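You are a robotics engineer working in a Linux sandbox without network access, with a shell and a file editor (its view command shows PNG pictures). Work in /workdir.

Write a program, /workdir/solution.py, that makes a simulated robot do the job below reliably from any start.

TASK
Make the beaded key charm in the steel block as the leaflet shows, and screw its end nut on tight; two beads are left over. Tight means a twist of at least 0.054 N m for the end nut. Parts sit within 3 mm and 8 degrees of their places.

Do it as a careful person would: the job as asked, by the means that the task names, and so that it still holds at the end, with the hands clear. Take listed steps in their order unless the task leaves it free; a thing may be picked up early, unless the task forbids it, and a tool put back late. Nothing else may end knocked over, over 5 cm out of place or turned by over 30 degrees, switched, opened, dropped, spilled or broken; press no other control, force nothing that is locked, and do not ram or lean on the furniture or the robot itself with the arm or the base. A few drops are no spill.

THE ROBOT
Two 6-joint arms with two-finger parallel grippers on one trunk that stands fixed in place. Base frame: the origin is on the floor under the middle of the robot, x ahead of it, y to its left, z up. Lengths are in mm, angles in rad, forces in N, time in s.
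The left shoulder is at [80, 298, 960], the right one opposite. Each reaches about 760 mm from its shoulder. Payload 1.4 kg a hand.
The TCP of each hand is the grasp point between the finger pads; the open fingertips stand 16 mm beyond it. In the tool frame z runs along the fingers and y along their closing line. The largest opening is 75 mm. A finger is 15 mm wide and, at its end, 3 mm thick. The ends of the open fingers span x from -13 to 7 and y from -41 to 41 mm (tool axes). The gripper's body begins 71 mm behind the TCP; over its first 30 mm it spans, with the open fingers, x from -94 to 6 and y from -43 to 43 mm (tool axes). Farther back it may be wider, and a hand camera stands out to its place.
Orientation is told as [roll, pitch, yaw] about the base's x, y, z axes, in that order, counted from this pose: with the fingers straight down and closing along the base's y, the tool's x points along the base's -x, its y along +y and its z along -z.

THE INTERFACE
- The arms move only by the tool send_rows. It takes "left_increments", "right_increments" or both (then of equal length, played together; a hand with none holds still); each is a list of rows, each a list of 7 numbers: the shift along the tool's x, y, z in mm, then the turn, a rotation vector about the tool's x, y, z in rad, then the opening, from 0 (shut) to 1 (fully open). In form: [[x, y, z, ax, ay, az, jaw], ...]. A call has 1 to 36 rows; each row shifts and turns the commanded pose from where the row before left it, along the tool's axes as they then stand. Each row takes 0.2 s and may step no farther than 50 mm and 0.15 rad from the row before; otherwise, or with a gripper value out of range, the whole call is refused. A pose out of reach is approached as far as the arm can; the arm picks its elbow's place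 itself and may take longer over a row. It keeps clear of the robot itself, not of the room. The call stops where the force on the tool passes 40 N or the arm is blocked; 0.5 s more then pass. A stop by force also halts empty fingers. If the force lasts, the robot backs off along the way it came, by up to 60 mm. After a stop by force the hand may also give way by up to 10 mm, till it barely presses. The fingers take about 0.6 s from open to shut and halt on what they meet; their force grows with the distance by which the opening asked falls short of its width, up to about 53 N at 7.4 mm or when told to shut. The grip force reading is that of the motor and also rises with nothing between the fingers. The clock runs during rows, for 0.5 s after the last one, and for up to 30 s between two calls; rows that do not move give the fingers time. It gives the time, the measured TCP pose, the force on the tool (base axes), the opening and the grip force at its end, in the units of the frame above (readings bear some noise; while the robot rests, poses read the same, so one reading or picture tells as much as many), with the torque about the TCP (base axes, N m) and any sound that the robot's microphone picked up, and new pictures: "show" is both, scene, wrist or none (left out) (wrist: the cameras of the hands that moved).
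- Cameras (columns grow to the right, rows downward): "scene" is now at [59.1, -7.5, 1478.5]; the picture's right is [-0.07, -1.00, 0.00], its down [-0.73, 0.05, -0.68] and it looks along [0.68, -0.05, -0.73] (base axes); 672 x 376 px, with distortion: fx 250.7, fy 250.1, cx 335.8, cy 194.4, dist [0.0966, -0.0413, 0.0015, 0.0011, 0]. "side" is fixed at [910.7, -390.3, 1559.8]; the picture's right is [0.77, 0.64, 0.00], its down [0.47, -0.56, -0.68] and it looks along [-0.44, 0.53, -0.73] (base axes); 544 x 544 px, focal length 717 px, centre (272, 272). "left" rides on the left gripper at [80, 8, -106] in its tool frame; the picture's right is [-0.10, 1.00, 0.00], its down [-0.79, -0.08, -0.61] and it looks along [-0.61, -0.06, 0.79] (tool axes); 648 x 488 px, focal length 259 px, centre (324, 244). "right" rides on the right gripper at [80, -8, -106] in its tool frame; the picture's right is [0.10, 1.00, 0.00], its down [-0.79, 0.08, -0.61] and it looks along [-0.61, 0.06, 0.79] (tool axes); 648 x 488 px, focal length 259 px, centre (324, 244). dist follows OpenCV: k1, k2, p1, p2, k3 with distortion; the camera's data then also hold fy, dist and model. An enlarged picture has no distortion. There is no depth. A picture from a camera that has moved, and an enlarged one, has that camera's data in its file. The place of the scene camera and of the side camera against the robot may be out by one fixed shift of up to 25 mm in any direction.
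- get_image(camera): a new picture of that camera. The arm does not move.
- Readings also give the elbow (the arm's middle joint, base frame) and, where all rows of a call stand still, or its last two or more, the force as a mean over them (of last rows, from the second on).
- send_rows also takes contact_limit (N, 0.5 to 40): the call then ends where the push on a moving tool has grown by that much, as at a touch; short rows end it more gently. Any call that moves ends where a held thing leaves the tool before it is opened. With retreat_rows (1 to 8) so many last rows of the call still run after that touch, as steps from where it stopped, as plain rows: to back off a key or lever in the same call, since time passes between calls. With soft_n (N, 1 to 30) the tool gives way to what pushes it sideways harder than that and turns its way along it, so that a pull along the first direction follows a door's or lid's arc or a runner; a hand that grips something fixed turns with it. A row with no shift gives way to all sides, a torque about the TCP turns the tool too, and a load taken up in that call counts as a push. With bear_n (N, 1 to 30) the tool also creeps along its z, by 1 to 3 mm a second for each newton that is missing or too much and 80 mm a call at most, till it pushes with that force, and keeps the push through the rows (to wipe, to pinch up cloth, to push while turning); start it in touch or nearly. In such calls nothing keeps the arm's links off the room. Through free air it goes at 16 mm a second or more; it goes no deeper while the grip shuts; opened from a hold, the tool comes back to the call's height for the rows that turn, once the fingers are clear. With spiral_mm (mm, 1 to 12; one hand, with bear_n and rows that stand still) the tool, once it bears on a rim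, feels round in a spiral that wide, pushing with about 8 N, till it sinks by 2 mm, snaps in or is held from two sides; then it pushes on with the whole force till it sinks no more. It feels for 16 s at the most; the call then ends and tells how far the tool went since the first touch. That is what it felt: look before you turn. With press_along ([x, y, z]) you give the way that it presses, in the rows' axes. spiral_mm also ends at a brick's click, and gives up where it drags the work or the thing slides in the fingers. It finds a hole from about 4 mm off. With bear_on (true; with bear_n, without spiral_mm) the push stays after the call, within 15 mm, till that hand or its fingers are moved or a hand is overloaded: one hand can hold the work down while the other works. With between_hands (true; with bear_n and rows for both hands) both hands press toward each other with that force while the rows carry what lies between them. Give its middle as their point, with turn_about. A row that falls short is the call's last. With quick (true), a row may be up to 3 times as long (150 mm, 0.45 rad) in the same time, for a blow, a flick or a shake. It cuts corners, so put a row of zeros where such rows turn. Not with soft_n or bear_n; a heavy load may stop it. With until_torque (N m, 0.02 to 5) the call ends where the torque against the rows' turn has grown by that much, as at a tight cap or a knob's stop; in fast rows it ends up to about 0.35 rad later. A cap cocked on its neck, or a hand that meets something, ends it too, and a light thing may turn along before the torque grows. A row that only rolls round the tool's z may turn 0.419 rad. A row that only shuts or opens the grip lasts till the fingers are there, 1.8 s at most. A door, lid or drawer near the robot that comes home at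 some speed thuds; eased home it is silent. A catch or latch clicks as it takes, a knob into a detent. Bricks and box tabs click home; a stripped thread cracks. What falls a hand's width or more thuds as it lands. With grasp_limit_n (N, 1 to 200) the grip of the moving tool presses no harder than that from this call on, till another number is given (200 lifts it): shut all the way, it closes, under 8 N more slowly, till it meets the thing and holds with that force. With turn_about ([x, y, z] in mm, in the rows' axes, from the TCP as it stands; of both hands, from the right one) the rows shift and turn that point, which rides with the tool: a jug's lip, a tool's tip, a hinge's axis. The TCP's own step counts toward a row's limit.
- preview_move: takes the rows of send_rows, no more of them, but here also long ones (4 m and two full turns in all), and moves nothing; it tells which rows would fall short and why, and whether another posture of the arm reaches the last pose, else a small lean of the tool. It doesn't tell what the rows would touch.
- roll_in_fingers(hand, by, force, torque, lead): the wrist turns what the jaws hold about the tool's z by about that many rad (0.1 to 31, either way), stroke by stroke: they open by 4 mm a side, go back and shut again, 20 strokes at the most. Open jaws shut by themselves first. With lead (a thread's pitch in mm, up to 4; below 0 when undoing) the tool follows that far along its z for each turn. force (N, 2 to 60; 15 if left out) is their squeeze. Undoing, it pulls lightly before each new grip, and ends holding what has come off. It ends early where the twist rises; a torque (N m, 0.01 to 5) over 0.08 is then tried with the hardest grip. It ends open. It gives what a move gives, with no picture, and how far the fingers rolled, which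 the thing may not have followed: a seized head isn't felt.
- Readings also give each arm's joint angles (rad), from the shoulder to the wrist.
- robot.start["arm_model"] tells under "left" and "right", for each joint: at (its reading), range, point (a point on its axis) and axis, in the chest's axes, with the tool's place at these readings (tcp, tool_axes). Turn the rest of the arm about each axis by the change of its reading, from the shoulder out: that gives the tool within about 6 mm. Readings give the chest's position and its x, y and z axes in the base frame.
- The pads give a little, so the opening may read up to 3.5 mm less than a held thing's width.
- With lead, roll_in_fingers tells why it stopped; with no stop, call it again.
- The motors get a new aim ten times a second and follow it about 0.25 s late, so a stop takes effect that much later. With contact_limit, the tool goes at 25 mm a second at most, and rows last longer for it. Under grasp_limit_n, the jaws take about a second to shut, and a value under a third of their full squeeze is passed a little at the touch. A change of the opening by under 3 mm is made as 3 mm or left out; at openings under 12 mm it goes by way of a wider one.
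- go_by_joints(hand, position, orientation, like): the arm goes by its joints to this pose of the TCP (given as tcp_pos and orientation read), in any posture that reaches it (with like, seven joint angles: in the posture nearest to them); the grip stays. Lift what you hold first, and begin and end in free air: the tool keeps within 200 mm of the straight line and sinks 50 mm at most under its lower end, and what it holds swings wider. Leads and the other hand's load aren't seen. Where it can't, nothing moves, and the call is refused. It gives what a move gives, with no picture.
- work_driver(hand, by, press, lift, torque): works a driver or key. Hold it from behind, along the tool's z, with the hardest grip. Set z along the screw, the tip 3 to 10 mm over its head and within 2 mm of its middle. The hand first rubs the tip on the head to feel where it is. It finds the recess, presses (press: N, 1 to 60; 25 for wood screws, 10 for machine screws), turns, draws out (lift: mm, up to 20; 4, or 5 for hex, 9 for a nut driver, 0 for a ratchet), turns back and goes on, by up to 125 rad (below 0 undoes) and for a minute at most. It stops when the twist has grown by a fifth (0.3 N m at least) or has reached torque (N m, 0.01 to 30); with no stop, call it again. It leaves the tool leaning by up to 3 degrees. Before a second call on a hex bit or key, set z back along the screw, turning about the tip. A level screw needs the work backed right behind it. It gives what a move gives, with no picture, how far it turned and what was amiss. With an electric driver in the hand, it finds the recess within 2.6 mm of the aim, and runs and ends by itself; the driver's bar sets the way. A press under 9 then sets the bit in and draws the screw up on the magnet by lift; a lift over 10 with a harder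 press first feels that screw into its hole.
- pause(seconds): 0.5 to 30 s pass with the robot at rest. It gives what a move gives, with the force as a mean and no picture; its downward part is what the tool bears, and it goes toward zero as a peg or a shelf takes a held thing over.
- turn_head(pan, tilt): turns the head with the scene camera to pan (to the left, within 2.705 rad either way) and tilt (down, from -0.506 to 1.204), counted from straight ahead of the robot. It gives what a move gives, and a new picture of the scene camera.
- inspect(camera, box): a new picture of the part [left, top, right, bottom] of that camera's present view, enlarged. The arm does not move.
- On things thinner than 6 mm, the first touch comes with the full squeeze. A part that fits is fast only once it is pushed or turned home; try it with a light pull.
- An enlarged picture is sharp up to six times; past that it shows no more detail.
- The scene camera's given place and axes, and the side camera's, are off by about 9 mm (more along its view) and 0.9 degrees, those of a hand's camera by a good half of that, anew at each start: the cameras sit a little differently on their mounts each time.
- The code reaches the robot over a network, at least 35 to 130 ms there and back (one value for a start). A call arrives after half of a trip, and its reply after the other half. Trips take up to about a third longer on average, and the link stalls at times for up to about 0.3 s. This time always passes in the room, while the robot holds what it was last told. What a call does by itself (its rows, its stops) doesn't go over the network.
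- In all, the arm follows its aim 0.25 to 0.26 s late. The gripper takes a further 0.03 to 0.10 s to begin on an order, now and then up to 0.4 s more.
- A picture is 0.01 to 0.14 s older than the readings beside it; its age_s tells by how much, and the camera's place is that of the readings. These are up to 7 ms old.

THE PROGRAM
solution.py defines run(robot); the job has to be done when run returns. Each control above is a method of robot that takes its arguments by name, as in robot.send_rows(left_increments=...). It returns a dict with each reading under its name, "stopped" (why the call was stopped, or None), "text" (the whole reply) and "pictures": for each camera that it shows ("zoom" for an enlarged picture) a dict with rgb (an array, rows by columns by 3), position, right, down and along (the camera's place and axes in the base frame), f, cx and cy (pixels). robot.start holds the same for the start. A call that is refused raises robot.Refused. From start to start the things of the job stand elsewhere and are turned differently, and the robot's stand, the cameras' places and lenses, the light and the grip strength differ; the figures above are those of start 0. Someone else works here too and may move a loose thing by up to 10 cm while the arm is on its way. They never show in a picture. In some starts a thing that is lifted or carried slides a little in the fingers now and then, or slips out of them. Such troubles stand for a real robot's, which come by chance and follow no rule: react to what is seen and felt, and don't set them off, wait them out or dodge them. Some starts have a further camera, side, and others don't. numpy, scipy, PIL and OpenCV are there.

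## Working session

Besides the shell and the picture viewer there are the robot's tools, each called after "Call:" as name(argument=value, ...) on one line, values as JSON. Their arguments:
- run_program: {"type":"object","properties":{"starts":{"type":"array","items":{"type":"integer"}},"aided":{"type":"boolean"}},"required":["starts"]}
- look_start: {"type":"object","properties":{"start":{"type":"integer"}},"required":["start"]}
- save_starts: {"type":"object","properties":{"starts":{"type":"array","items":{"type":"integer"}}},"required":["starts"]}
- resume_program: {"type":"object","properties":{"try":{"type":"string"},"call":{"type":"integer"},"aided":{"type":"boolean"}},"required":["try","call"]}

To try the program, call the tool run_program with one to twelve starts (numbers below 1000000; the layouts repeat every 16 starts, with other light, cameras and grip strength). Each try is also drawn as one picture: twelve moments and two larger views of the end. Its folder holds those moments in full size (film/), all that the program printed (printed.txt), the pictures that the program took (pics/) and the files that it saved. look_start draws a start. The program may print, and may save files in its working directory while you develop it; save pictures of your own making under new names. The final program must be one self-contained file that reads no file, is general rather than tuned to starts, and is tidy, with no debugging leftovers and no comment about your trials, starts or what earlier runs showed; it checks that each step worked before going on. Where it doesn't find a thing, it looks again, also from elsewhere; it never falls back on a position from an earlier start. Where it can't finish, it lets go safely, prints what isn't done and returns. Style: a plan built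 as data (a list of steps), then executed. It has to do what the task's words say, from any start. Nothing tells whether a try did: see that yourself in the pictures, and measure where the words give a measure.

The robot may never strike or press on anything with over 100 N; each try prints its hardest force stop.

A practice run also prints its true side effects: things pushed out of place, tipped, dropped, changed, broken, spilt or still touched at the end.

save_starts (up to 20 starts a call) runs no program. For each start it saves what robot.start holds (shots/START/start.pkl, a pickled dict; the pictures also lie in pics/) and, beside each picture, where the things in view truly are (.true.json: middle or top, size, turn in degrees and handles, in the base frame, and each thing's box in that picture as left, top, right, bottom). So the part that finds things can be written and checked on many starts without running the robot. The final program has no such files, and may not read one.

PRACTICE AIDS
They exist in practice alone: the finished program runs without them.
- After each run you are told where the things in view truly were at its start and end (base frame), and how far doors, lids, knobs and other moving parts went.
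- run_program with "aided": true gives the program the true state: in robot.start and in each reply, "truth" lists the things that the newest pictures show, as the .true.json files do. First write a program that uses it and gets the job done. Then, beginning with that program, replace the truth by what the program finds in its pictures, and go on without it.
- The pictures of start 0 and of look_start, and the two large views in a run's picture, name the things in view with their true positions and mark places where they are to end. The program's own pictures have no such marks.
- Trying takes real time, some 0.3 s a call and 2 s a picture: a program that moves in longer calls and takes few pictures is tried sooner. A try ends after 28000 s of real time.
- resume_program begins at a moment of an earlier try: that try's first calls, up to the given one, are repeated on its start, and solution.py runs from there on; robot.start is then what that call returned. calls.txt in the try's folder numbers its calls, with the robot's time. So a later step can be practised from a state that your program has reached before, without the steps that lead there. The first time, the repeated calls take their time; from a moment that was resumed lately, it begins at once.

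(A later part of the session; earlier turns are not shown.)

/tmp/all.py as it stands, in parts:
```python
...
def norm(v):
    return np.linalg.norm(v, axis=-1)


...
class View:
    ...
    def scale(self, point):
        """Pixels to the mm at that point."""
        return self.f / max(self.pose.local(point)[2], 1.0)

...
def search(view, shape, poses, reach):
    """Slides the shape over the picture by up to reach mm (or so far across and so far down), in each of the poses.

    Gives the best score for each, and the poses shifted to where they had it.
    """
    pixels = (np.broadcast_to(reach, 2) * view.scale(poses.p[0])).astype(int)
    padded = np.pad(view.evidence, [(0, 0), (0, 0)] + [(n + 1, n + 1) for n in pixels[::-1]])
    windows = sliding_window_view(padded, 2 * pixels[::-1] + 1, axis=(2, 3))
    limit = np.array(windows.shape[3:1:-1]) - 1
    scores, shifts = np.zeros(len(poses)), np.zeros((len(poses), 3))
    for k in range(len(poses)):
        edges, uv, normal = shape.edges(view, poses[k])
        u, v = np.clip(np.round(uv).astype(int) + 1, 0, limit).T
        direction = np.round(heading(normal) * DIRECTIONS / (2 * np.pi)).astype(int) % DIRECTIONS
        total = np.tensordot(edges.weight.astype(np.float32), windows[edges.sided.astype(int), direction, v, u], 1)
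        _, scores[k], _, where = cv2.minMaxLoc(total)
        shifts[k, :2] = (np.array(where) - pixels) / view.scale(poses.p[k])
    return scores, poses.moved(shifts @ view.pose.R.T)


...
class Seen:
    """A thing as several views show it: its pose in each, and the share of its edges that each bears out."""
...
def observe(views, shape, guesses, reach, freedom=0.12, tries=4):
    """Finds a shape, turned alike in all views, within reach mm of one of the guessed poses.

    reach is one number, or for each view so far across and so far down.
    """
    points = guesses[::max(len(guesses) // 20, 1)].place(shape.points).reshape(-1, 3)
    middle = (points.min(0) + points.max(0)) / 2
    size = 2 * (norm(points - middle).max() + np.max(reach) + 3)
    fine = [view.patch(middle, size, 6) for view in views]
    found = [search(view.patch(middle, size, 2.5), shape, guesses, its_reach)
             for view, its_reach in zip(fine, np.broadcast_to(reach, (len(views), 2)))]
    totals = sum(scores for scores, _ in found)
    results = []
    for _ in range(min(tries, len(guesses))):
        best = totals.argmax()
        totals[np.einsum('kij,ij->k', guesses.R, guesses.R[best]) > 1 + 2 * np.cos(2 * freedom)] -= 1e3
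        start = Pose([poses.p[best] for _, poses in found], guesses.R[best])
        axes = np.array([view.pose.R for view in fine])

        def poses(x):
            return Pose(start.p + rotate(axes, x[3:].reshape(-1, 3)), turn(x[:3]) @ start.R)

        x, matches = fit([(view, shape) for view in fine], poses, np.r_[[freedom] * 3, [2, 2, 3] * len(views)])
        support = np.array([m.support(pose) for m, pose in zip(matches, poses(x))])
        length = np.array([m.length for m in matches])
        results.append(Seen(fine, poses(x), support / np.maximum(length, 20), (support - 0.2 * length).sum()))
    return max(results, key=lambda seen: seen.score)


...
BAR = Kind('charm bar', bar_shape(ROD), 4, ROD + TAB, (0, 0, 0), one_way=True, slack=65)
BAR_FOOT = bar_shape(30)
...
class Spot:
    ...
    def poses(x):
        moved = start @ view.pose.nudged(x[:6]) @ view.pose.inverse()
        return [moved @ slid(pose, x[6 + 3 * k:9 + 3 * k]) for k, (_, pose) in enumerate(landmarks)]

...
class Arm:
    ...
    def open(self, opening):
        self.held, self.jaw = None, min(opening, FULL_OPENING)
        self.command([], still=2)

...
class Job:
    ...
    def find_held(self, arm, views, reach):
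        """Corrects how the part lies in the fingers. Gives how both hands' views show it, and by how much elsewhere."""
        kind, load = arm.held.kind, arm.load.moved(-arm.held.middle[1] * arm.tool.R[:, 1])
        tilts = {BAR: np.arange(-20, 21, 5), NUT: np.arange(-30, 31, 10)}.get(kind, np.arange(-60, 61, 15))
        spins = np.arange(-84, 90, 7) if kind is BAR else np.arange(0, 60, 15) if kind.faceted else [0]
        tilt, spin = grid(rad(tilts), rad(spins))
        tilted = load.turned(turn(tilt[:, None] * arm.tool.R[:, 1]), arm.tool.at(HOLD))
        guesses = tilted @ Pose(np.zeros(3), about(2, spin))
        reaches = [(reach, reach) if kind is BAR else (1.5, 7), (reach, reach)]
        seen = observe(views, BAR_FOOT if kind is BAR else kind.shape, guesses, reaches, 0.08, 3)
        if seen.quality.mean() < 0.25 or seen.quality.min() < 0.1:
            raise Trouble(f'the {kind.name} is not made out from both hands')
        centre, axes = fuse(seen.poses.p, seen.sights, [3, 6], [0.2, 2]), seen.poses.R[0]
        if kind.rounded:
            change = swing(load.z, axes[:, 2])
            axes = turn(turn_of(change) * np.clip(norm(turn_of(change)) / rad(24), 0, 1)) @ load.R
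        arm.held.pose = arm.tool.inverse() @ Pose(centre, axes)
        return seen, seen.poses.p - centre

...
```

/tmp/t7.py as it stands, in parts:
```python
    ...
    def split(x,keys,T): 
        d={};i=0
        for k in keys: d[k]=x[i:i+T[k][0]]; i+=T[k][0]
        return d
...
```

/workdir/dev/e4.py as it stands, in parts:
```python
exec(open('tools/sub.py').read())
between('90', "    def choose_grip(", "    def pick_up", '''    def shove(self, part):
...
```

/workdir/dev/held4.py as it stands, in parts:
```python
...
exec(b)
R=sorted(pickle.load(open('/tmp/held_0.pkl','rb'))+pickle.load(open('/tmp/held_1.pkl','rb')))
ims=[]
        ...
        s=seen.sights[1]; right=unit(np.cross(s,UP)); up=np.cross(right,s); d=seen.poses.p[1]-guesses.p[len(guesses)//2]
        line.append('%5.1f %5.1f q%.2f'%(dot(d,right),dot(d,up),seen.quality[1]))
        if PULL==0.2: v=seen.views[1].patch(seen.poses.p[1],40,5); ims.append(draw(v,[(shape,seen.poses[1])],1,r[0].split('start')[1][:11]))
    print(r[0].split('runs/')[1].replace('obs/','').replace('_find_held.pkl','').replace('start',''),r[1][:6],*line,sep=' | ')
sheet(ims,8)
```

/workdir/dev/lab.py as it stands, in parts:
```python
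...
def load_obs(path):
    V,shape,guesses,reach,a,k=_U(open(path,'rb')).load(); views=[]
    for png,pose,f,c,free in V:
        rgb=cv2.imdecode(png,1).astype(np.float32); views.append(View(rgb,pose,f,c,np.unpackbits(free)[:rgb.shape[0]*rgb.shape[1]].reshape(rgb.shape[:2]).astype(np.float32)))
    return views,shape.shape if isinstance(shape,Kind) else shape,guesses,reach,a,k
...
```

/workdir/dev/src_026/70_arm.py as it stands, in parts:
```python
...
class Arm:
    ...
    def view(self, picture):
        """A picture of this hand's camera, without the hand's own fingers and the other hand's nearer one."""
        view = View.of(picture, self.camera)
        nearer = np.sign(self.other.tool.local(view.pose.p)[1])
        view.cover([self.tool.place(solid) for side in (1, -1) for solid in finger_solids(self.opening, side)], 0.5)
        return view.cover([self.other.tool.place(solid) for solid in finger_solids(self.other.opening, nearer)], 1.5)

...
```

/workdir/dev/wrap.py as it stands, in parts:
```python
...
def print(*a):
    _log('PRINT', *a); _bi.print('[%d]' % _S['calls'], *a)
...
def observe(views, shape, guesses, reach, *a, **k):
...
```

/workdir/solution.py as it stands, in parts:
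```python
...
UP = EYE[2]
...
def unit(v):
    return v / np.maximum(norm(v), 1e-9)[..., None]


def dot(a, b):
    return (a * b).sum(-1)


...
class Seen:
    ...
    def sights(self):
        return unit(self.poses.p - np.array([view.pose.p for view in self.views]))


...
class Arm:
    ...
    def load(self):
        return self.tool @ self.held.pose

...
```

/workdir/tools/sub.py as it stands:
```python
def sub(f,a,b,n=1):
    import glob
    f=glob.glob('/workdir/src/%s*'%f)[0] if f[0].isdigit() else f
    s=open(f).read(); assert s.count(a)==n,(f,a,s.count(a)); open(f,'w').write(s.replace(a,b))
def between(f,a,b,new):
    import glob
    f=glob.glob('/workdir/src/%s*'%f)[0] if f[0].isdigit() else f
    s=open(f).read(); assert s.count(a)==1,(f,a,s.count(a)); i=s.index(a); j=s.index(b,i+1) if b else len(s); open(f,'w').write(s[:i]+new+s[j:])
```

```bash
cd /workdir && cat src/95_run.py src/80_plan.py; grep -n "observe(\|search(" src/*.py
```

```text
# ---------------------------------------------------------------------------------- the plan

@dataclass
class Step:
    """Something to do, and the part that has to be seen in its place afterwards, if any."""
    name: str
    action: object
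    arguments: tuple = ()
    places: Kind = None


PLAN = [
    Step('measure the robot against the block and the boards', Job.calibrate),
    Step('find the parts', Job.survey),
    Step('stand the bar in the block', Job.seat_bar, places=BAR),
    *[Step(f'thread the {bead.name}', Job.thread, (bead,), bead) for bead in BEADS],
    Step('start the end nut', Job.start_nut, places=NUT),
    Step('screw the end nut tight', Job.tighten),
    Step('take the hands away', Job.park),
]
GIVE_UP = [Step('let go', Job.let_go)]
ATTEMPTS = 12


def carry_out(job, step):
    """Does a step, unless an earlier attempt is seen to have worked after all, and checks it."""
    if not (step.places and job.in_place(step.places)):
        step.action(job, *step.arguments)
        if step.places and not job.in_place(step.places):
            raise Trouble(f'the {step.places.name} is not seen in its place')


def execute(job, plan):
    """Goes through a plan, trying each step afresh after trouble. Gives the steps that are not done."""
    done, troubled, failed = 0, False, [0] * len(plan)
    while done < len(plan) and failed[done] < ATTEMPTS:
        try:
            if troubled:
                job.regroup()
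            carry_out(job, plan[done])
            done, troubled = done + 1, False
        except (Trouble, job.robot.Refused) as trouble:
            print(f'{plan[done].name}: {trouble}')
            failed[done] += 1
            done, troubled = done - isinstance(trouble, Setback), True
    return plan[done:]


def run(robot):
    job = Job(robot)
    left = execute(job, PLAN)
    if left:
        execute(job, GIVE_UP)
        print('Not done:', '; '.join(step.name for step in left))
    else:
        print('The charm is made and its nut is tight.')


# ---------------------------------------------------------------------------------- choosing grips and poses

# Where between the fingers the middle of a part lies best (tool axes), and by how much the tool may stay higher.
HOLD = np.array([0, 0, 10.0])
RAISES = np.array([0, 1.5, 3, 4.5, 5.5, 6.5])
FLIP = Pose(np.zeros(3), about(0, np.pi))
HOVER = 17.0
RELAY_COST = 3.5
# How far a part is pushed when it has to be, and the least x to which it may be pushed.
SHOVE, NEAREST = 40.0, 320.0
FIRST_TURN = rad(45)


def reach_cost(arm, tool):
    """What speaks against a pose of the tool: joints near their limits, a low camera, and trouble in such a pose."""
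    room = joint_room(arm.calibration.joints(tool))
    again = sum(np.exp(-(norm(tool.p - failed.p) / 90) ** 2 - ((tool.R - failed.R) ** 2).sum((-1, -2)) / 0.3)
                for failed in arm.failures)
    cost = excess(-room, -0.3, 0.17) + excess(-camera_height(tool), -38, 10) + np.minimum(again, 1)
    return np.where(room > 0.07, cost, np.inf)


def camera_height(tool):
    return tool.at(HAND[-1, :3])[..., 2] - TABLE


def excess(value, free, scale):
    return (np.maximum(value - free, 0) / scale) ** 2


def lean_of(tool):
    return np.degrees(np.arctan2(-tool.R[..., 2, 0], -tool.R[..., 2, 2]))


def low_end(kind):
    """How far under its origin a part ends."""
    return -kind.points[:, 2].min()


def hold_cost(point):
    """What speaks against holding a thing by this point, which is in the tool's axes: being near the pad's edge."""
    x, z = point[..., 0], point[..., 2]
    margin = np.minimum(np.minimum(17 - z, 7.3 - x), 0.75 * (x + 7.5) + 0.66 * (17 - z))
    return np.where(margin > 1.5, excess(-margin, -7, 4.2), np.inf)


def closing_lines(part):
    """The ways to close on a part: tool axes, the point between the fingers, the width there and a cost."""
    kind, pose = part.kind, part.pose
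    level = swing(UP, unit(pose.z + [1e-6, 0, 0])) @ about(2, heading(pose.z))
    across = level @ hand(*grid(rad(np.arange(0, 360, 10)), rad(np.arange(-180, 180, 7.5))))
    if kind is BAR:
        return [(across, pose.at(z * UP), kind.width, cost) for z, cost in ((48, 0), (70, 1), (25, 2), (95, 2))]
    flip, spin = grid(rad([90, -90]), rad(np.arange(0, 360, 15)))
    return [(across, pose.p, 2 * norm(kind.points[:, :2]).max(), 0),
            (level @ about(2, spin) @ about(0, flip), pose.p, kind.height, 1)]


def hand_clearance(tools, opening, prisms):
    balls = hand_balls(round(opening))
    return (gaps(tools.place(balls[:, :3]), prisms) - balls[:, 3]).min(-1)


def grips(arm, part, direct_only=False):
    """The ways in which an arm can take a part.

    Gives the tool's poses, the openings, the costs, and the costs with the part taken straight to its place.
    """
    ground, obstacles = arm.room.ground(2.5) + [box(arm.room.block, *BLOCK_SIZE)], arm.room.obstacles(part)
    wider_ground = arm.room.ground(8)
    found = []
    for axes, centre, width, cost in closing_lines(part):
        axes = axes[(axes[:, 2, 2] < -0.35) & (np.abs(axes[:, 2, 1]) < 0.45)]
        tools = Pose(centre - rotate(axes, HOLD), axes)
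        tools = tools[np.isfinite(reach_cost(arm, tools))]
        axes = tools.R[np.isfinite(delivery_cost(arm, part, tools))] if direct_only else tools.R
        tools = Pose(centre - rotate(axes[:, None], HOLD) + RAISES[:, None] * UP, axes[:, None])
        cost = (cost + hold_cost(tools.inverse().at(centre)) + (axes[:, None, 2, 1] / 0.2) ** 2
                + reach_cost(arm, tools) + reach_cost(arm, tools.moved(60 * UP)))
        cost[hand_clearance(tools, width, ground) < 0.5] = np.inf
        best = np.arange(len(axes)), cost.argmin(1)
        tools, cost = tools[best][np.isfinite(cost[best])], cost[best][np.isfinite(cost[best])]
        cost += 0.8 * (hand_clearance(tools, width + 6, wider_ground) < 0)
        for gap, narrow in ((6.5, 0), (3.5, 1.2)):
            room = np.minimum(*(hand_clearance(tools, opening, obstacles) for opening in (width, width + 2 * gap)))
            fits = (room > 0.5) & (hand_clearance(tools, width + 2 * gap, ground) > 0.2)
            found.append((tools.p[fits], tools.R[fits], np.full(fits.sum(), width + 2 * gap),
                          (cost + narrow + excess(-room, -6, 4))[fits]))
    places, axes, openings, costs = map(np.concatenate, zip(*found))
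    return Pose(places, axes), openings, costs, costs + delivery_cost(arm, part, Pose(places, axes))


def deliveries(arm, kind, holds):
    """For parts that lie so in the tool: the tool's poses over the place where they go, and their costs."""
    spins = about(2, rad([0, 180] if kind is BAR else np.arange(0, 360, 10)))
    places = arm.room.seat @ Pose((HOVER + kind.slack + low_end(kind) + ROD * (kind is not BAR)) * UP, spins)
    if not kind.one_way:
        places = Pose(places.p[0], np.concatenate([places.R, places.R @ FLIP.R]))
    tools = places[None] @ holds.inverse()[:, None]
    cost = np.full(tools.p.shape[:-1], np.inf)
    likely = (np.abs(tools.R[..., 2, 1]) < 0.3) & (lean_of(tools) > -35) & (lean_of(tools) < 105)
    over, under = tools[likely], tools[likely].moved(-(36 + kind.slack) * UP)
    cost[likely] = (reach_cost(arm, over) + reach_cost(arm, under) + excess(np.abs(lean_of(over) - 40), 10, 20)
                    + 0.8 * ((heading(-over.R[..., 0] + over.z) / rad(40) + 1.6 * SIDES[arm.side]) ** 2)
                    + np.where(camera_height(under) < 40, np.inf, 0))
    if kind is NUT:
        cost[likely] += reach_cost(arm, under.turned(about(2, -FIRST_TURN), arm.room.seat.p))
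    return tools, cost


def delivery_cost(arm, part, tools):
    return deliveries(arm, part.kind, tools.inverse() @ part.pose)[1].min(1, initial=np.inf)


def free_spots(arm):
    """A few places on bare, even ground where the arm can put a part down."""
    room = arm.room
    x, y = grid(np.arange(-135, 61, 15), np.arange(-330, 331, 15))
    points = room.block.p + np.stack([x, y, 0 * x], 1)
    distance = norm((points - arm_base(arm.side))[:, :2])
    even = np.abs(gaps(points * [1, 1, 0], room.ground()[1:])) > 26
    space = np.minimum(gaps(points, room.obstacles()), 75)
    merit, spots = np.where(even & (space > 35), space - 0.4 * np.abs(distance - 350), -np.inf), []
    while len(spots) < 4 and np.isfinite(merit.max()):
        spots.append(points[merit.argmax()])
        merit[norm(points - spots[-1]) < 65] = -np.inf
    return [np.r_[spot[:2], room.level(spot)] for spot in spots]


def laid(room, kind, spot, axes):
    """The pose of a part with these axes whose middle lies on a spot."""
    return room.resting(kind, Pose(spot, axes) @ Pose(-kind.middle))


@lru_cache(maxsize=2000)
def prospect(arm, kind, spot, yaw, spin, tilt):
    """What it will cost to take a part to its place from a spot where it lies turned like this."""
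    part = Part(kind, laid(arm.room, kind, spot, lying(yaw, spin, tilt)))
    return grips(arm, part, direct_only=True)[3].min(initial=12.0)


def set_down(arm, kind, holds):
    """The best way to put a part down that lies in the tool in one of these ways, to take it afresh.

    Gives the cost for each of the holds, and the tool's pose.
    """
    room, obstacles = arm.room, arm.room.obstacles()
    best, chosen = np.full(len(holds), np.inf), [None] * len(holds)
    turned = hand(*grid(rad(np.arange(0, 360, 15)), rad(np.arange(-30, 46, 15)))) @ holds.R[:, None]
    tilt = degrees_between(turned[..., 2], UP)
    rest = np.round(tilt / 90) * 90
    which, how = np.nonzero((np.abs(tilt - rest) < 17) & ((rest == 90) | (kind is not BAR)))
    tilt, rest, turned = tilt[which, how], rest[which, how], turned[which, how]
    yaw = np.round(np.degrees(heading(turned[..., 2])) / 15) * 15 % (360 if kind.one_way else 180) * (rest == 90)
    spin = np.round(np.degrees(np.arctan2(turned[:, 2, 1], -turned[:, 2, 0])) / 15) * 15 % 180 * (kind is BAR)
    balls = hand_balls(round(kind.width + 12))
    for spot in free_spots(arm):
        poses = laid(room, kind, spot, turned)
        tools = poses.moved(UP) @ holds[which].inverse()
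        drop = np.maximum(spot[2] + 1 - (tools.place(balls[:, :3])[..., 2] - balls[:, 3]).min(-1), 0)
        tools = tools.moved(drop[:, None] * UP)
        cost = (reach_cost(arm, tools) + reach_cost(arm, tools.moved(50 * UP))
                + (drop / 3) ** 2 + ((tilt - rest) / 17) ** 2)
        cost[gaps(poses.place(kind.balls[:, :3]), obstacles).min(-1) < 18] = np.inf
        for k in np.argsort(cost)[:(cost < 8).sum()]:
            if cost[k] < best[which[k]]:
                cost[k] += prospect(arm, kind, tuple(spot), yaw[k], spin[k], rest[k] if kind.one_way else rest[k] % 180)
            if (cost[k] < best[which[k]]
                    and arm.clearance(arm.calibration.joints(tools[k]), obstacles, kind.width + 12) > 6):
                best[which[k]], chosen[which[k]] = cost[k], tools[k]
    return best, chosen


@dataclass
class Grip:
    arm: Arm
    part: Part
    tool: Pose
    opening: float
    cost: float

    @property
    def way(self):
        """The direction of approach: as nearly downward as the fingers can slide past the part."""
        closing = self.tool.R[:, 1]
        return unit(closing * closing[2] - UP)

    def before(self, distance):
        return self.tool.moved(-distance * self.way)


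def best_grip(arms, parts, like=None):
    """The best grip on one of these parts, with a preference for one like an earlier choice; None if there is none."""
    options = []
    found = [(arm, part, *grips(arm, part)) for arm in arms for part in parts]
    best_direct = min(direct.min(initial=np.inf) for *_, direct in found)
    for arm, part, tools, openings, costs, totals in found:
        if best_direct > RELAY_COST + 1 and len(tools):
            some = np.argsort(costs + 0.3 * np.cos(np.arange(len(costs))))[:120]
            onward = set_down(arm, part.kind, tools[some].inverse() @ part.pose)[0]
            totals[some] = np.minimum(totals[some], costs[some] + RELAY_COST + onward)
        if like is not None and len(tools):
            totals = totals + np.minimum(2 * norm(turn_of(tools.R @ like.tool.R.T)), 1)
        totals = totals + norm(part.pose.p - arm_base(arm.side)) / 300
        options += [Grip(arm, part, tools[k], openings[k], totals[k]) for k in np.argsort(totals)[:1]]
    return min((grip for grip in options if np.isfinite(grip.cost)), key=lambda grip: grip.cost, default=None)


def best_shove(arms, part):
    """How to push a part into the open with shut fingers: the arm, the tool's pose beside the part, and the push."""
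    room, balls, options = arms[0].room, part.balls(), []
    others, ground = room.obstacles(part), room.ground()
    axes = hand(*grid(rad(np.arange(-150, 151, 15)), rad(np.arange(0, 61, 15)), rad([-25, 0, 25])))
    level = room.level(part.middle)
    radius = 3 if part.kind is BAR else part.prisms()[0][5]
    for way in about(2, rad(np.arange(0, 360, 22.5)))[..., 0]:
        track = balls[:, :3] + np.linspace(0, SHOVE, 9)[:, None, None] * way
        space = (gaps(track, others) - balls[:, 3]).min(1)
        uphill = room.level(track[:, len(balls) // 2] + radius * way).max() > level
        if space.min() < min(space[0], 0) - 2 or uphill or way[0] < 0 and track[..., 0].min() < NEAREST:
            continue
        tip = np.r_[(part.middle - (radius + 12) * way)[:2], max(level + 5, part.middle[2] - 2)]
        tools, push = Pose(tip - 16 * axes[..., 2], axes), (12 + SHOVE) * way
        clear = np.min([hand_clearance(tools.moved(share * push), 2, others + ground + part.prisms() * (share == 0))
                        for share in (0, 0.25, 0.5, 0.75, 1)], 0)
        for arm in arms:
            cost = (reach_cost(arm, tools.moved(50 * UP)) + reach_cost(arm, tools.moved(push))
                    + way[0] - min(space[-1], 30) / 10 + np.where(clear > 1, 0, np.inf)
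                    + abs(dot(way, part.pose.z)) * 3 * (part.kind is BAR))
            options.append((cost.min(), arm, tools[cost.argmin()], push))
    cost, *shove = min(options, key=lambda option: option[0], default=[np.inf])
    if not np.isfinite(cost):
        raise Trouble(f'no hand can get at the {part.kind.name}')
    return shove


def viewpoint(arm, point, beside, angle, slope, near, distances=(200, 240, 290, 350)):
    """A pose from which the arm's camera has a free view of a point.

    It looks down by about slope degrees, and about angle degrees off the line of sight beside; near are joint angles.
    """
    yaw, lean, distance = grid(rad(np.arange(-150, 151, 10)), rad(np.arange(-15, 76, 7.5)), distances)
    axes = hand(yaw, lean)
    sight = rotate(axes, about(1, rad(-21))[:, 2])
    tools = Pose(point - distance[:, None] * sight - rotate(axes, arm.calibration.eye.p), axes)
    q = arm.calibration.joints(tools)
    cost = (reach_cost(arm, tools) + ((degrees_between(sight, beside) - angle) / 11) ** 2 + ((distance - 200) / 90) ** 2
            + ((90 - degrees_between(sight, -UP) - slope) / 15) ** 2 + np.nan_to_num(np.abs(q - near).max(1)))
    prisms = arm.room.ground() + arm.room.obstacles()
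    order = np.argsort(cost)[:min(np.isfinite(cost).sum(), 400)]
    for k in order:
        line = point - np.arange(45, distance[k], 12)[:, None] * sight[k]
        theirs, radii = arm.other.balls(arm.other.q, arm.other.opening)
        if (arm.clearance(q[k], prisms, arm.jaw) > 22 and gaps(line, prisms).min() > 11
                and (not arm.other.held or arm.distance_to_other(q[k], arm.jaw) > 35
                     and (cdist(line, theirs) - radii).min() > 13)):
            return tools[k]
    raise Trouble(f'the {arm.side} hand finds no free view')


def stations(arm, count=6):
    """Joint angles of very different poses, high over the table, from which the camera shows the block and a board."""
    sign, block = SIDES[arm.side], arm.room.block.p
    board = max((pose.p for _, pose in arm.room.landmarks[1:]), key=lambda p: sign * p[1])
    x, y, z, yaw, lean, roll = grid(np.arange(240, 481, 40), sign * np.arange(-40, 321, 60), (945, 1010),
                                    rad(np.arange(-120, 121, 20)), rad(np.arange(0, 61, 15)), rad([-15, 0, 15]))
    tools = Pose(np.stack([x, y, z], 1), hand(yaw, lean, roll))
    q, cameras = arm.calibration.joints(tools), tools @ arm.calibration.eye
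    usable = (joint_room(q) > 0.15) & (x < block[0] + 20)
    for point, margin in ((block, 0.17), (board, 0.13)):
        local = cameras.inverse().at(point)
        u, v = (local[:, :2] / local[:, 2:]).T
        usable &= (local[:, 2] > 0) & (np.abs(u) < 1) & (np.abs(v + 0.55) < 0.39 - margin) & (norm(local) < 430)
        usable &= unit(point - cameras.p)[:, 2] < -0.5
    usable[usable] = arm.clearance(q[usable], arm.room.obstacles(), FULL_OPENING) > 25
    q, weight = q[usable], np.array([1.5, 1.5, 1.5, 1, 1, 0.6])
    if len(q) < count:
        raise Trouble(f'the {arm.side} hand cannot be brought to see the block')
    chosen, tour = [q[norm((q - q.mean(0)) * weight).argmax()]], [arm.q]
    while len(chosen) < count:
        chosen.append(q[cdist(q * weight, np.array(chosen) * weight).min(1).argmax()])
    while chosen:
        tour.append(chosen.pop(np.abs(np.array(chosen) - tour[-1]).max(1).argmin()))
    return tour[1:]


def stroke(arm, nut):
    """The tool's pose at the start of the longest clockwise stroke that the arm can make on the nut, and its angle."""
    step, prisms, options = rad(5), arm.room.ground() + arm.room.obstacles(), []
    for lean in (42, 35, 50, 25):
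        axes = hand(np.arange(np.pi, -np.pi, -step), rad(lean))
        tools = Pose(nut - rotate(axes, [0, 0, 10.5]), axes)
        q = arm.calibration.joints(tools)
        usable = (joint_room(q) > 0.17) & (joint_room(arm.calibration.joints(tools.moved(-40 * tools.z))) > 0.05)
        usable[usable] = arm.clearance(q[usable], prisms, 40) > 9
        ends = np.flatnonzero(np.diff(np.r_[0, usable, 0])).reshape(-1, 2)
        for first, last in ends:
            spare = max(last - first - 25, 0)
            options.append((tools[first + spare // 2], (last - first - 1 - spare) * step, abs(lean - 42) / 60))
    if not options:
        return None, 0.0
    return max(options, key=lambda option: option[1] - option[2])[:2]
src/20_vision.py:220:def search(view, shape, poses, reach):
src/20_vision.py:315:def observe(views, shape, guesses, reach, freedom=0.12, tries=4):
src/20_vision.py:324:    found = [search(view.patch(middle, size, 2.5), shape, guesses, its_reach)
src/40_survey.py:12:    scores, poses = search(plan, top, Pose(near, about(2, rad(np.arange(0, 180, 4)))), reach)
src/40_survey.py:42:    scores, poses = search(plan, LEAFLET, Pose(middle, about(2, rad(np.arange(-35, 36, 1.5)))), 160)
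src/40_survey.py:98:        seen = observe([self.view], self.kind.shape, Pose(self.pose.p, self.kind.turns), 6, tries=3)
src/40_survey.py:170:    found = [(observe([view], STANDING_BAR, Pose(stand.p, upright), 7, 0.02, 1), stand)
src/40_survey.py:185:    scores, poses = search(plan, LYING_BAR, Pose(middle + 9 * UP, lying(np.arange(0, 360, 2), 90)), (500, 230))
src/50_calibration.py:17:    scores, poses = search(view.patch(np.zeros(3), (170, 100), 1.8), OPEN_FINGERS, depths, 16)
src/50_calibration.py:51:    scores, poses = search(coarse, together, cameras @ view.pose.inverse() @ Pose(block.p), 30)
src/90_job.py:114:        seen = max((observe([view], BAR.shape, some, 15, 0.03, 1) for some in guesses), key=lambda seen: seen.score)
src/90_job.py:142:        seen = observe(views, shape, Pose(pose.p, turns), reach, 0.04 if kind is BAR else 0.12)
src/90_job.py:170:        part.pose = self.room.grounded(kind, observe(views, kind.shape, Pose(part.pose.p, turns), 7), 4)
src/90_job.py:268:        seen = observe([view], BAR_FOOT, guesses, 4, 0.08, 3)
src/90_job.py:284:        seen = observe(views, BAR_FOOT if kind is BAR else kind.shape, guesses, reaches, 0.08, 3)
src/90_job.py:301:            seen = observe([view], shape, Pose(tip[None], axes), 1 if ribbed else reach, 0.025, 1)
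src/90_job.py:446:            seen = observe([view], SEATED_BAR if kind is BAR else kind.shape, guesses, 7, 0.03, 1)
src/90_job.py:459:        return view, observe([view], self.room.rod_top(), tip[None], 9, 0.02, 1)
src/90_job.py:465:        nut = observe([view], NUT.shape, beads.poses.moved(NUT_ENDS * UP + THREAD_TURNS * PITCH / 2 * UP), 4, 0.03, 1)
```

```bash
cd /workdir && cp -r src dev/src_046 && cat > /tmp/p.py <<'EOF'
exec(open('tools/sub.py').read())
sub('20','''def search(view, shape, poses, reach):
    """Slides the shape over the picture by up to reach mm (or so far across and so far down), in each of the poses.

    Gives the best score for each, and the poses shifted to where they had it.
    """
    pixels = (np.broadcast_to(reach, 2) * view.scale(poses.p[0])).astype(int)
''','''def search(view, shape, poses, reach, pull=0.0):
    """Slides the shape over the picture by up to reach mm (or so far across and so far down), in each of the poses.

    Gives the best score for each, less pull times the square of the shift, and the poses shifted to where they had it.
    """
    pixels = (np.broadcast_to(reach, 2) * view.scale(poses.p[0])).astype(int)
    down, across = (np.arange(-n, n + 1, dtype=np.float32) for n in pixels[::-1])
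    penalty = (down[:, None] ** 2 + across ** 2) * float(pull / view.scale(poses.p[0]) ** 2)
''')
sub('20','cv2.minMaxLoc(total)','cv2.minMaxLoc(total - penalty)')
sub('20','''def observe(views, shape, guesses, reach, freedom=0.12, tries=4):
    """Finds a shape, turned alike in all views, within reach mm of one of the guessed poses.

    reach is one number, or for each view so far across and so far down.
''','''def observe(views, shape, guesses, reach, freedom=0.12, tries=4, pull=0.0):
    """Finds a shape, turned alike in all views, within reach mm of one of the guessed poses.

    reach is one number, or for each view so far across and so far down. pull favours places near the guess.
''')
sub('20','shape, guesses, its_reach)','shape, guesses, its_reach, pull)')
sub('20','''        results.append(Seen(fine, poses(x), support / np.maximum(length, 20), (support - 0.2 * length).sum()))
''','''        score = (support - 0.2 * length - pull * norm(start.p - guesses.p[best]) ** 2).sum()
        results.append(Seen(fine, poses(x), support / np.maximum(length, 20), score))
''')
sub('90','''        reaches = [(reach, reach) if kind is BAR else (1.5, 7), (reach, reach)]
        seen = observe(views, BAR_FOOT if kind is BAR else kind.shape, guesses, reaches, 0.08, 3)
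''','''        if kind is BAR:
            seen = observe(views, BAR_FOOT, guesses, reach, 0.08, 3)
        else:
            seen = observe(views, kind.shape, guesses, [(1.5, 7), (reach, reach)], 0.08, 3, pull=0.15)
''')
EOF
python /tmp/p.py && cat src/*.py > /tmp/all.py && python - <<'EOF'
import importlib.util
s=importlib.util.spec_from_file_location('a','/tmp/all.py'); m=importlib.util.module_from_spec(s); import sys; sys.modules['a']=m; s.loader.exec_module(m)
L=open('/tmp/all.py').read().split('\n'); print(len(L), max(map(len,L)))
EOF
cat dev/lab.py; cat dev/wrap.py | head -120
```

```text
2438 120
# offline workbench: loads all src parts
import glob,pickle,json,sys,time,os
for _f in sorted(glob.glob('/workdir/src/*.py')): exec(compile(open(_f).read(),_f,'exec'),globals())
np.set_printoptions(precision=2,suppress=True,linewidth=170)
from PIL import Image
def loadpic(path):
    d=json.load(open(path.replace('.png','.json'))); d['rgb']=np.array(Image.open(path).convert('RGB')); return d
def draw(view,items,zoom=1,label=''):
    im=cv2.resize(np.clip(view.rgb*(0.6+0.4*view.free[...,None]),0,255).astype(np.uint8),None,fx=zoom,fy=zoom,interpolation=cv2.INTER_CUBIC)
    for it in items:
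        shape,pose=it[:2]; col=it[2] if len(it)>2 else (0,255,0)
        e,uv,n=shape.edges(view,pose)
        for p,s in zip((uv+.5)*zoom-.5,e.sided): cv2.circle(im,tuple(np.round(p*16).astype(int).tolist()),8,(255,0,255) if s else col,-1,cv2.LINE_AA,4)
    for k,l in enumerate(label.split('\n')): cv2.putText(im,l,(2,11+12*k),0,.38,(255,255,0),1,cv2.LINE_AA)
    return im
def sheet(ims,cols,out='/workdir/view/a.png'):
    h=max(i.shape[0] for i in ims);w=max(i.shape[1] for i in ims); M=np.zeros((h*((len(ims)+cols-1)//cols),w*cols,3),np.uint8)
    for k,i in enumerate(ims): M[k//cols*h:k//cols*h+i.shape[0],k%cols*w:k%cols*w+i.shape[1]]=i
    Image.fromarray(M).save(out)
def pose_of(r,h):
    o=r[h+'_orientation']; return Pose(r[h+'_tcp_pos'],about(2,o[2])@about(1,o[1])@about(0,o[0])@DOWNWARD)
def hand_view(p,cal,q):
    v=View.of(p,cal.camera(q)); v.free[205:,120:550]=0; return v
def calibrate(D,verbose=False):
    t0=time.time(); hp=D['head']; given=camera_pose(hp[0]); v=View.of(hp[0],given)
    L=find_landmarks(v,np.array([500,20,740.])); S=[Sighting(None,None,given,[l[2] for l in L])]
    lm,head,_,_=adjust(S,[l[:2] for l in L],{})
    for p in hp[1:]: S.append(Sighting(None,None,given,fit_landmarks(View.of(p,given.nudged(head)),lm,(5,3,2))[0]))
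    lm,head,_,_=adjust(S,lm,{}); arms={}
    if verbose: print('head only',lm[0][1].p,head[:3],np.degrees(head[3:]))
    for h in SIDES:
        R=[(r,p) for hh,r,p in D['cal'] if hh==h]; arms[h]=Calibration(h,find_eye([p for r,p in R],pose_of(R[0][0],h).inverse()@camera_pose(R[0][1])))
    Q=[(h,joints_for(h,pose_of(r,h)),p) for h,r,p in D['cal']]
    R=[register(hand_view(p,arms[h],q),lm) for h,q,p in Q]
    lm,head,arms,g=adjust(S+[Sighting(h,q,None,m[0]) for (h,q,p),m in zip(Q,R)],lm,arms)
    if verbose: print(' reg',np.array([m[1].sum()/80 for m in R]),'\n ba ',g[len(S):],'%.1f'%(time.time()-t0))
    R=[fit_landmarks(hand_view(p,arms[h],q),lm,(4,2.5,1.5)) for h,q,p in Q]
    SS=S+[Sighting(h,q,None,m[0]) for (h,q,p),m in zip(Q,R)]
    lm,head,arms,g=adjust(SS,lm,arms)
    if verbose: print(' ba2',g[len(S):],g[:len(S)],'%.1f'%(time.time()-t0))
    return lm,head,arms,SS
def head_sets():
    """(start, pictures, truth) of every head survey on disk"""
    T0=pickle.load(open('/workdir/dev/truth.pkl','rb')); out=[]
    for f in sorted(glob.glob('/workdir/runs/02[01]_*/data.pkl')):
        D=pickle.load(open(f,'rb')); k=int(f.split('start')[1].split('/')[0]); out.append((k,D['head'],list({(t['name'],tuple(t['centre'])):t for t in D['truth']+T0[k%16]}.values())))
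    for f in sorted(glob.glob('/workdir/runs/007_*/log.pkl')):
        k=int(f.split('start')[1].split('/')[0]); L=pickle.load(open(f,'rb'))
        out.append((k,[p for e in L for n,p in e.get('pics',[]) if n=='zoom' and p['rgb'].shape[1]==672],T0[k]))
    return out
_KINDS={k.name:k for k in CHARM+LEFT_OVER}
class _U(pickle.Unpickler):
    def persistent_load(s,i): return None if i[0]=='robot' else _KINDS[i[1]] if i[0]=='kind' else globals()[i[1]]
def load_obs(path):
    V,shape,guesses,reach,a,k=_U(open(path,'rb')).load(); views=[]
    for png,pose,f,c,free in V:
        rgb=cv2.imdecode(png,1).astype(np.float32); views.append(View(rgb,pose,f,c,np.unpackbits(free)[:rgb.shape[0]*rgb.shape[1]].reshape(rgb.shape[:2]).astype(np.float32)))
    return views,shape.shape if isinstance(shape,Kind) else shape,guesses,reach,a,k
def obs_files(run,call=None,key=''):
    return sorted(glob.glob('/workdir/runs/%s/obs/%s*%s.pkl'%(run,'%03d_'%call if call is not None else '',key)),key=lambda f:int(os.path.basename(f).split('_')[1]))
def load_job(path): return _U(open(path,'rb')).load()[2]


# ================================================================ development wrapper (never part of the final file)
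import pickle as _pk, time as _tm, sys as _sys, traceback as _tb, os as _os, builtins as _bi
from PIL import Image as _Im
np.set_printoptions(precision=1, suppress=True, linewidth=200)
_S = dict(calls=0, t=0.0, n=0, truth={}, job=None, cpu=_tm.process_time())
_KINDS = {k.name: k for k in CHARM + LEFT_OVER}
_SHAPES = {n: v for n, v in list(globals().items()) if isinstance(v, Shape)}
def _log(*a):
    _bi.print('%4d %5.0f' % (_S['calls'], _S['t']), *a, file=open('log.txt', 'a'))
def print(*a):
    _log('PRINT', *a); _bi.print('[%d]' % _S['calls'], *a)
class _Robot:
    def __init__(s, r): s.r, s.start, s.Refused = r, r.start, r.Refused
    def __getattr__(s, name):
        def call(**kw):
            if st['VmHWM'] > 170: _log('MEM', st['VmHWM'], st['VmRSS'], name)
            out = getattr(s.r, name)(**kw); _S['calls'] += 1; _S['t'] = out.get('time_s', _S['t'])
            if out.get('truth'): _S['truth'] = out['truth']
            for line in out.get('text', '').split('\n'):
                if 'sound' in line.lower() or 'heard' in line.lower(): _log('SOUND', line[:200])
            if out.get('stopped'): _log('STOPPED', out['stopped'])
            if 'out of reach' in out.get('text', ''): _log('SHORT', [l for l in out['text'].split('\n') if 'out of reach' in l])
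            return out
        return call
class _P(_pk.Pickler):
    def persistent_id(s, o):
        if isinstance(o, _Robot): return ('robot', 0)
        if isinstance(o, Kind): return ('kind', o.name)
        if isinstance(o, Shape):
            for n, v in _SHAPES.items():
                if v is o: return ('shape', n)
        if isinstance(o, type) and o.__name__ in globals() and globals()[o.__name__] is o: return ('class', o.__name__)
class _U(_pk.Unpickler):
    def persistent_load(s, i):
        return _S['robot'] if i[0] == 'robot' else _KINDS[i[1]] if i[0] == 'kind' else globals()[i[1]]
def _checkpoint(job, what):
    k = next((i for i, st in enumerate(PLAN) if st is _S['step']), -1)
    _P(open('cp_%d.pkl' % _S['calls'], 'wb')).dump((k, _S['calls'], job)); _log('CHECKPOINT', what)
def _draw(view, shape, pose, size, label):
    z = size / max(view.free.shape)
    im = cv2.resize(np.clip(view.rgb * (0.6 + 0.4 * view.free[..., None]), 0, 255).astype(np.uint8), None, fx=z, fy=z, interpolation=cv2.INTER_AREA)
    e, uv, n = shape.edges(view, pose)
    for p, s in zip((uv + .5) * z - .5, e.sided): cv2.circle(im, tuple(np.round(p * 16).astype(int).tolist()), 6, (255, 0, 255) if s else (0, 255, 0), -1, cv2.LINE_AA, 4)
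    cv2.putText(im, label, (2, 11), 0, .4, (255, 255, 0), 1, cv2.LINE_AA); return im
_observe = observe
def observe(views, shape, guesses, reach, *a, **k):
    seen = _observe(views, shape, guesses, reach, *a, **k); who = _sys._getframe(1).f_code.co_name
    if who not in ('identify', '<listcomp>', 'find_standing_bar'):
        _S['n'] += 1; _os.makedirs('obs', exist_ok=True); name = 'obs/%03d_%d_%s' % (_S['calls'], _S['n'], who)
        for i, v in enumerate(seen.views):
            _Im.fromarray(_draw(v, shape, seen.poses[i], 260, '%d %s q%.2f' % (_S['calls'], who, seen.quality[i]))).save(name + '_%d.jpg' % i, quality=90)
        _P(open(name + '.pkl', 'wb')).dump(([(cv2.imencode('.png', v.rgb.astype(np.uint8))[1], v.pose, v.f, v.centre, np.packbits(v.free > .5)) for v in views], shape if any(shape is v for v in _SHAPES.values()) else next((k for k in _KINDS.values() if k.shape is shape), shape), guesses, reach, a, k))
        _log('  obs', who, 'q', np.round(seen.quality * 100), 'shift', *(seen.poses.p - guesses.p[len(guesses) // 2]), 'z', seen.poses.z[0] * 100)
    return seen
_colour = Arm.sees_colour
def _sees(arm, kind, seen):
    c = colour_at(seen.views[-1], seen.poses.p[-1], arm.grey); _log('  colour', kind.name, c * 100, 'misfit %.1f' % colour_misfit(kind, c)); return _colour(arm, kind, seen)
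Arm.sees_colour = _sees
_command = Arm.command
_RNG = np.random.default_rng(int(_os.getcwd().split('start')[-1]) if 'start' in _os.getcwd() else 0); _DROPS = {}
_hphoto = Head.photo
def _hp(head, point, width):
    v = _hphoto(head, point, width); _os.makedirs('head', exist_ok=True)
    _P(open('head/%03d.pkl' % _S['calls'], 'wb')).dump((cv2.imencode('.png', v.rgb.astype(np.uint8))[1], v.pose, v.f, v.centre, width, _S['truth'])); return v
Head.photo = _hp
def _cmd(arm, path, *a, **k):
    f = _sys._getframe(1); names = []
    while f and len(names) < 3: names.append(f.f_code.co_name); f = f.f_back
    r = None; q0 = arm.q
    if arm.held and 'travel' in names and len(path) > 3 and _DROPS.get(arm.held.kind.name.replace('round ', '')[:3], 0) > 0:
        _DROPS[arm.held.kind.name.replace('round ', '')[:3]] -= 1; n = max(1, int(len(path) * min(_RNG.uniform(0, 1.3), 1)))
        _command(arm, path[:n], still=0); _log('INJECTED DROP at', arm.load.p, n, len(path))
        arm.robot.send_rows(**{arm.side + '_increments': [[0] * 6 + [(arm.opening + 14) / 75]] * 4}); path = path[n - 1:]
    try:
        r = _command(arm, path, *a, **k); return r
    finally:
        _pk.dump((arm.side, names, q0, np.array(path), joints_for(arm.side, arm.sent), arm.q, bool(r and not r['stopped']), bool(arm.held), r and r[arm.side + '_joint angles']), open('moves.pkl', 'ab'))
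        _log('   ', arm.side[0], '<'.join(n for n in names if n != 'move'), len(path), 'at', arm.tool.p, 'yl %.0f %.0f' % (np.degrees(heading(arm.tool.z - arm.tool.R[:, 0])), lean_of(arm.tool)), 'lag', arm.target.p - arm.tool.p, np.degrees(turn_of(arm.target.R @ arm.tool.R.T)),
             'o %.1f %.0f' % (arm.opening, arm.squeeze), *(['F', np.array(r[arm.side + '_force']), 'Mz %.2f' % r[arm.side + '_moment'][2]] if r else []))
Arm.command = _cmd
def _truth(name, near):
    T = [t for t in _S['truth'] if t['name'] == name]
    if T:
        t = min(T, key=lambda t: norm(np.array(t['centre']) - near)); return 'TRUE %s tilt %s yaw %s' % (np.array(t['centre']) - near, t['tilt'], t['yaw'])
    return ''
def _after(cls, name, fn):
    old = getattr(cls, name)
    def new(*a, **k):
        out = old(*a, **k); fn(out, *a, **k); return out
    setattr(cls, name, new)
_after(Job, 'examine', lambda out, job, arm, part, views: _log('  part', part.kind.name, part.pose.p, 'tilt %.0f' % degrees_between(part.pose.z, UP), _truth(part.kind.name, part.pose.at(48.5 * UP * (part.kind is BAR)))))
_after(Job, 'compare', lambda out, job, arm, target, reach, hidden=False: _log('  hold', arm.held.pose.p, arm.held.pose.z * 100, 'target', out - job.room.seat.p, 'load', arm.load.p - out, 'yaw %.1f' % np.degrees(heading(job.room.seat.R.T @ arm.load.R[:, 0])), 'apart %.0f' % degrees_between(out - arm.camera.p, out - arm.other.camera.p)))
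_after(Job, 'survey', lambda out, job, thorough=False: _log('  survey', [(p.kind.name.replace('round ', '')[:5], *np.round(p.pose.p).astype(int).tolist(), int(degrees_between(p.pose.z, UP))) for p in job.room.parts], 'strays', np.array(job.room.strays)))
_after(Job, 'calibrate', lambda out, job: _log('  block', job.room.block.p, 'leaflet', job.room.leaflet and job.room.leaflet.p, *[np.degrees(a.calibration.offsets) for a in job.arms]))
_after(Job, 'find_nut', lambda out, job, arm: _log('  nut', out[0] - job.room.place_of(NUT).p, 'to sink %.1f' % out[1]))
_after(Job, 'on_rod', lambda out, job, *a: _log('  on_rod', out))
_tri = triangulate
def triangulate(*a):
    out = _tri(*a); _log('  heights', out[1]); return out
_thread = find_thread
def find_thread(view, tip, reach):
    out = _thread(view, tip, reach)
    if len(out) != 1: _log('  threads', len(out))
    if not out:
        _log('  NO THREAD'); _os.makedirs('obs', exist_ok=True); _S['n'] += 1
        _Im.fromarray(_draw(view.patch(tip, 50, 6), Shape([rod(-20, 0)]), Pose(tip), 260, '%d nothread' % _S['calls'])).save('obs/%03d_%d_nothread_0.jpg' % (_S['calls'], _S['n']))
    return out
_after(Job, 'take', lambda out, job, kind: _checkpoint(job, 'holding'))
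_best = best_grip
def best_grip(*a):
    t = _tm.process_time(); g = _best(*a)
    if g is None: return _log('  NO GRIP')
    h = g.tool.inverse() @ g.part.pose
    _log('  grip', g.arm.side, g.part.kind.name, 'cost %.1f' % g.cost, 'yl %.0f %.0f' % (np.degrees(heading(g.tool.z - g.tool.R[:, 0])), lean_of(g.tool)), 'hold', h.p, h.z * 100, 'open %.0f' % g.opening, 'cpu %.1f' % (_tm.process_time() - t)); return g
for _st in PLAN: _st.action = getattr(Job, _st.action.__name__)
_carry, _run = carry_out, run
```

```bash
cd /workdir && cat > dev/held5.py <<'EOF'
exec(open('dev/lab.py').read())
R=sorted(pickle.load(open('/tmp/held_0.pkl','rb'))+pickle.load(open('/tmp/held_1.pkl','rb')))
for r in [r for r in R if r[7]<.3 or np.hypot(r[2],r[3])>5]:
    views,shape,guesses,reach,a,k=load_obs(r[0]); line=[]
    for pull in (0,0.15):
        seen=observe(views,shape,guesses,reach,*a,pull=pull)
        s=seen.sights[1]; right=unit(np.cross(s,UP)); up=np.cross(right,s); d=seen.poses.p[1]-guesses.p[len(guesses)//2]
        line.append('%5.1f %5.1f q%.2f'%(dot(d,right),dot(d,up),seen.quality[1]))
    print(r[0].split('runs/')[1].replace('obs/','').replace('_find_held.pkl','').replace('start',''),r[1][:6],*line,sep=' | ')
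EOF
python dev/held5.py | tail -30; cat src/*.py > solution.py; cp -r src dev/src_047
```

```text
038_204/380_124 | end nu |   0.9  -0.8 q0.26 |   0.5   0.0 q0.47
038_205/342_108 | end nu |  -0.1  -1.2 q0.19 |  -0.1  -1.2 q0.19
038_215/347_108 | end nu |  -2.9  -4.9 q0.20 |   1.4  -1.8 q0.38
040_320/275_76 | white  |  -8.4 -10.0 q0.21 |  -0.3   2.0 q0.51
041_317/354_178 | end nu |   0.7  -0.5 q0.21 |   0.7  -0.5 q0.21
041_317/372_187 | end nu |  -0.7   1.1 q0.22 |  -0.7   1.1 q0.22
041_318/349_143 | end nu |   0.4  -1.8 q0.20 |   0.2   0.1 q0.30
041_318/352_146 | end nu |   1.8  -1.5 q0.23 |   1.8  -1.5 q0.23
041_318/365_151 | end nu |   2.3  -3.0 q0.18 |   2.3  -0.9 q0.37
041_318/369_154 | end nu |  -0.3   3.3 q0.23 |  -0.3   3.2 q0.24
041_318/375_160 | end nu |  -1.2   3.0 q0.22 |  -1.2   2.5 q0.23
041_318/408_174 | end nu |  -1.3   2.9 q0.26 |  -1.3   2.8 q0.26
041_320/291_162 | round  |  -1.4   5.1 q0.39 |  -1.4   5.1 q0.39
041_320/345_204 | round  |  -0.4   3.2 q0.30 |  -0.6   2.3 q0.20
041_320/385_219 | walnut |   7.4   2.5 q0.29 |   2.9   2.4 q0.49
041_320/436_247 | brass  |   2.6 -10.4 q0.25 |  -1.4   3.1 q0.42
041_320/466_270 | brass  |   2.2   1.4 q0.23 |   2.2   1.4 q0.23
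045_318/344_1 | end nu |   0.2  -0.9 q0.30 |   0.2  -0.9 q0.30
045_318/385_20 | end nu |   0.1  -0.8 q0.19 |   0.1  -0.8 q0.19
045_318/387_23 | end nu |   0.3  -1.0 q0.21 |   0.3  -1.0 q0.21
045_318/398_29 | end nu |  -2.4   5.3 q0.25 |   1.3   0.8 q0.33
045_318/401_32 | end nu |   1.0  -1.9 q0.23 |   1.0  -1.9 q0.23
045_318/414_35 | end nu |  -4.0   5.5 q0.23 |  -0.5  -2.3 q0.20
046_318/357_7 | end nu |  -3.7   4.3 q0.25 |  -0.2  -1.0 q0.28
```

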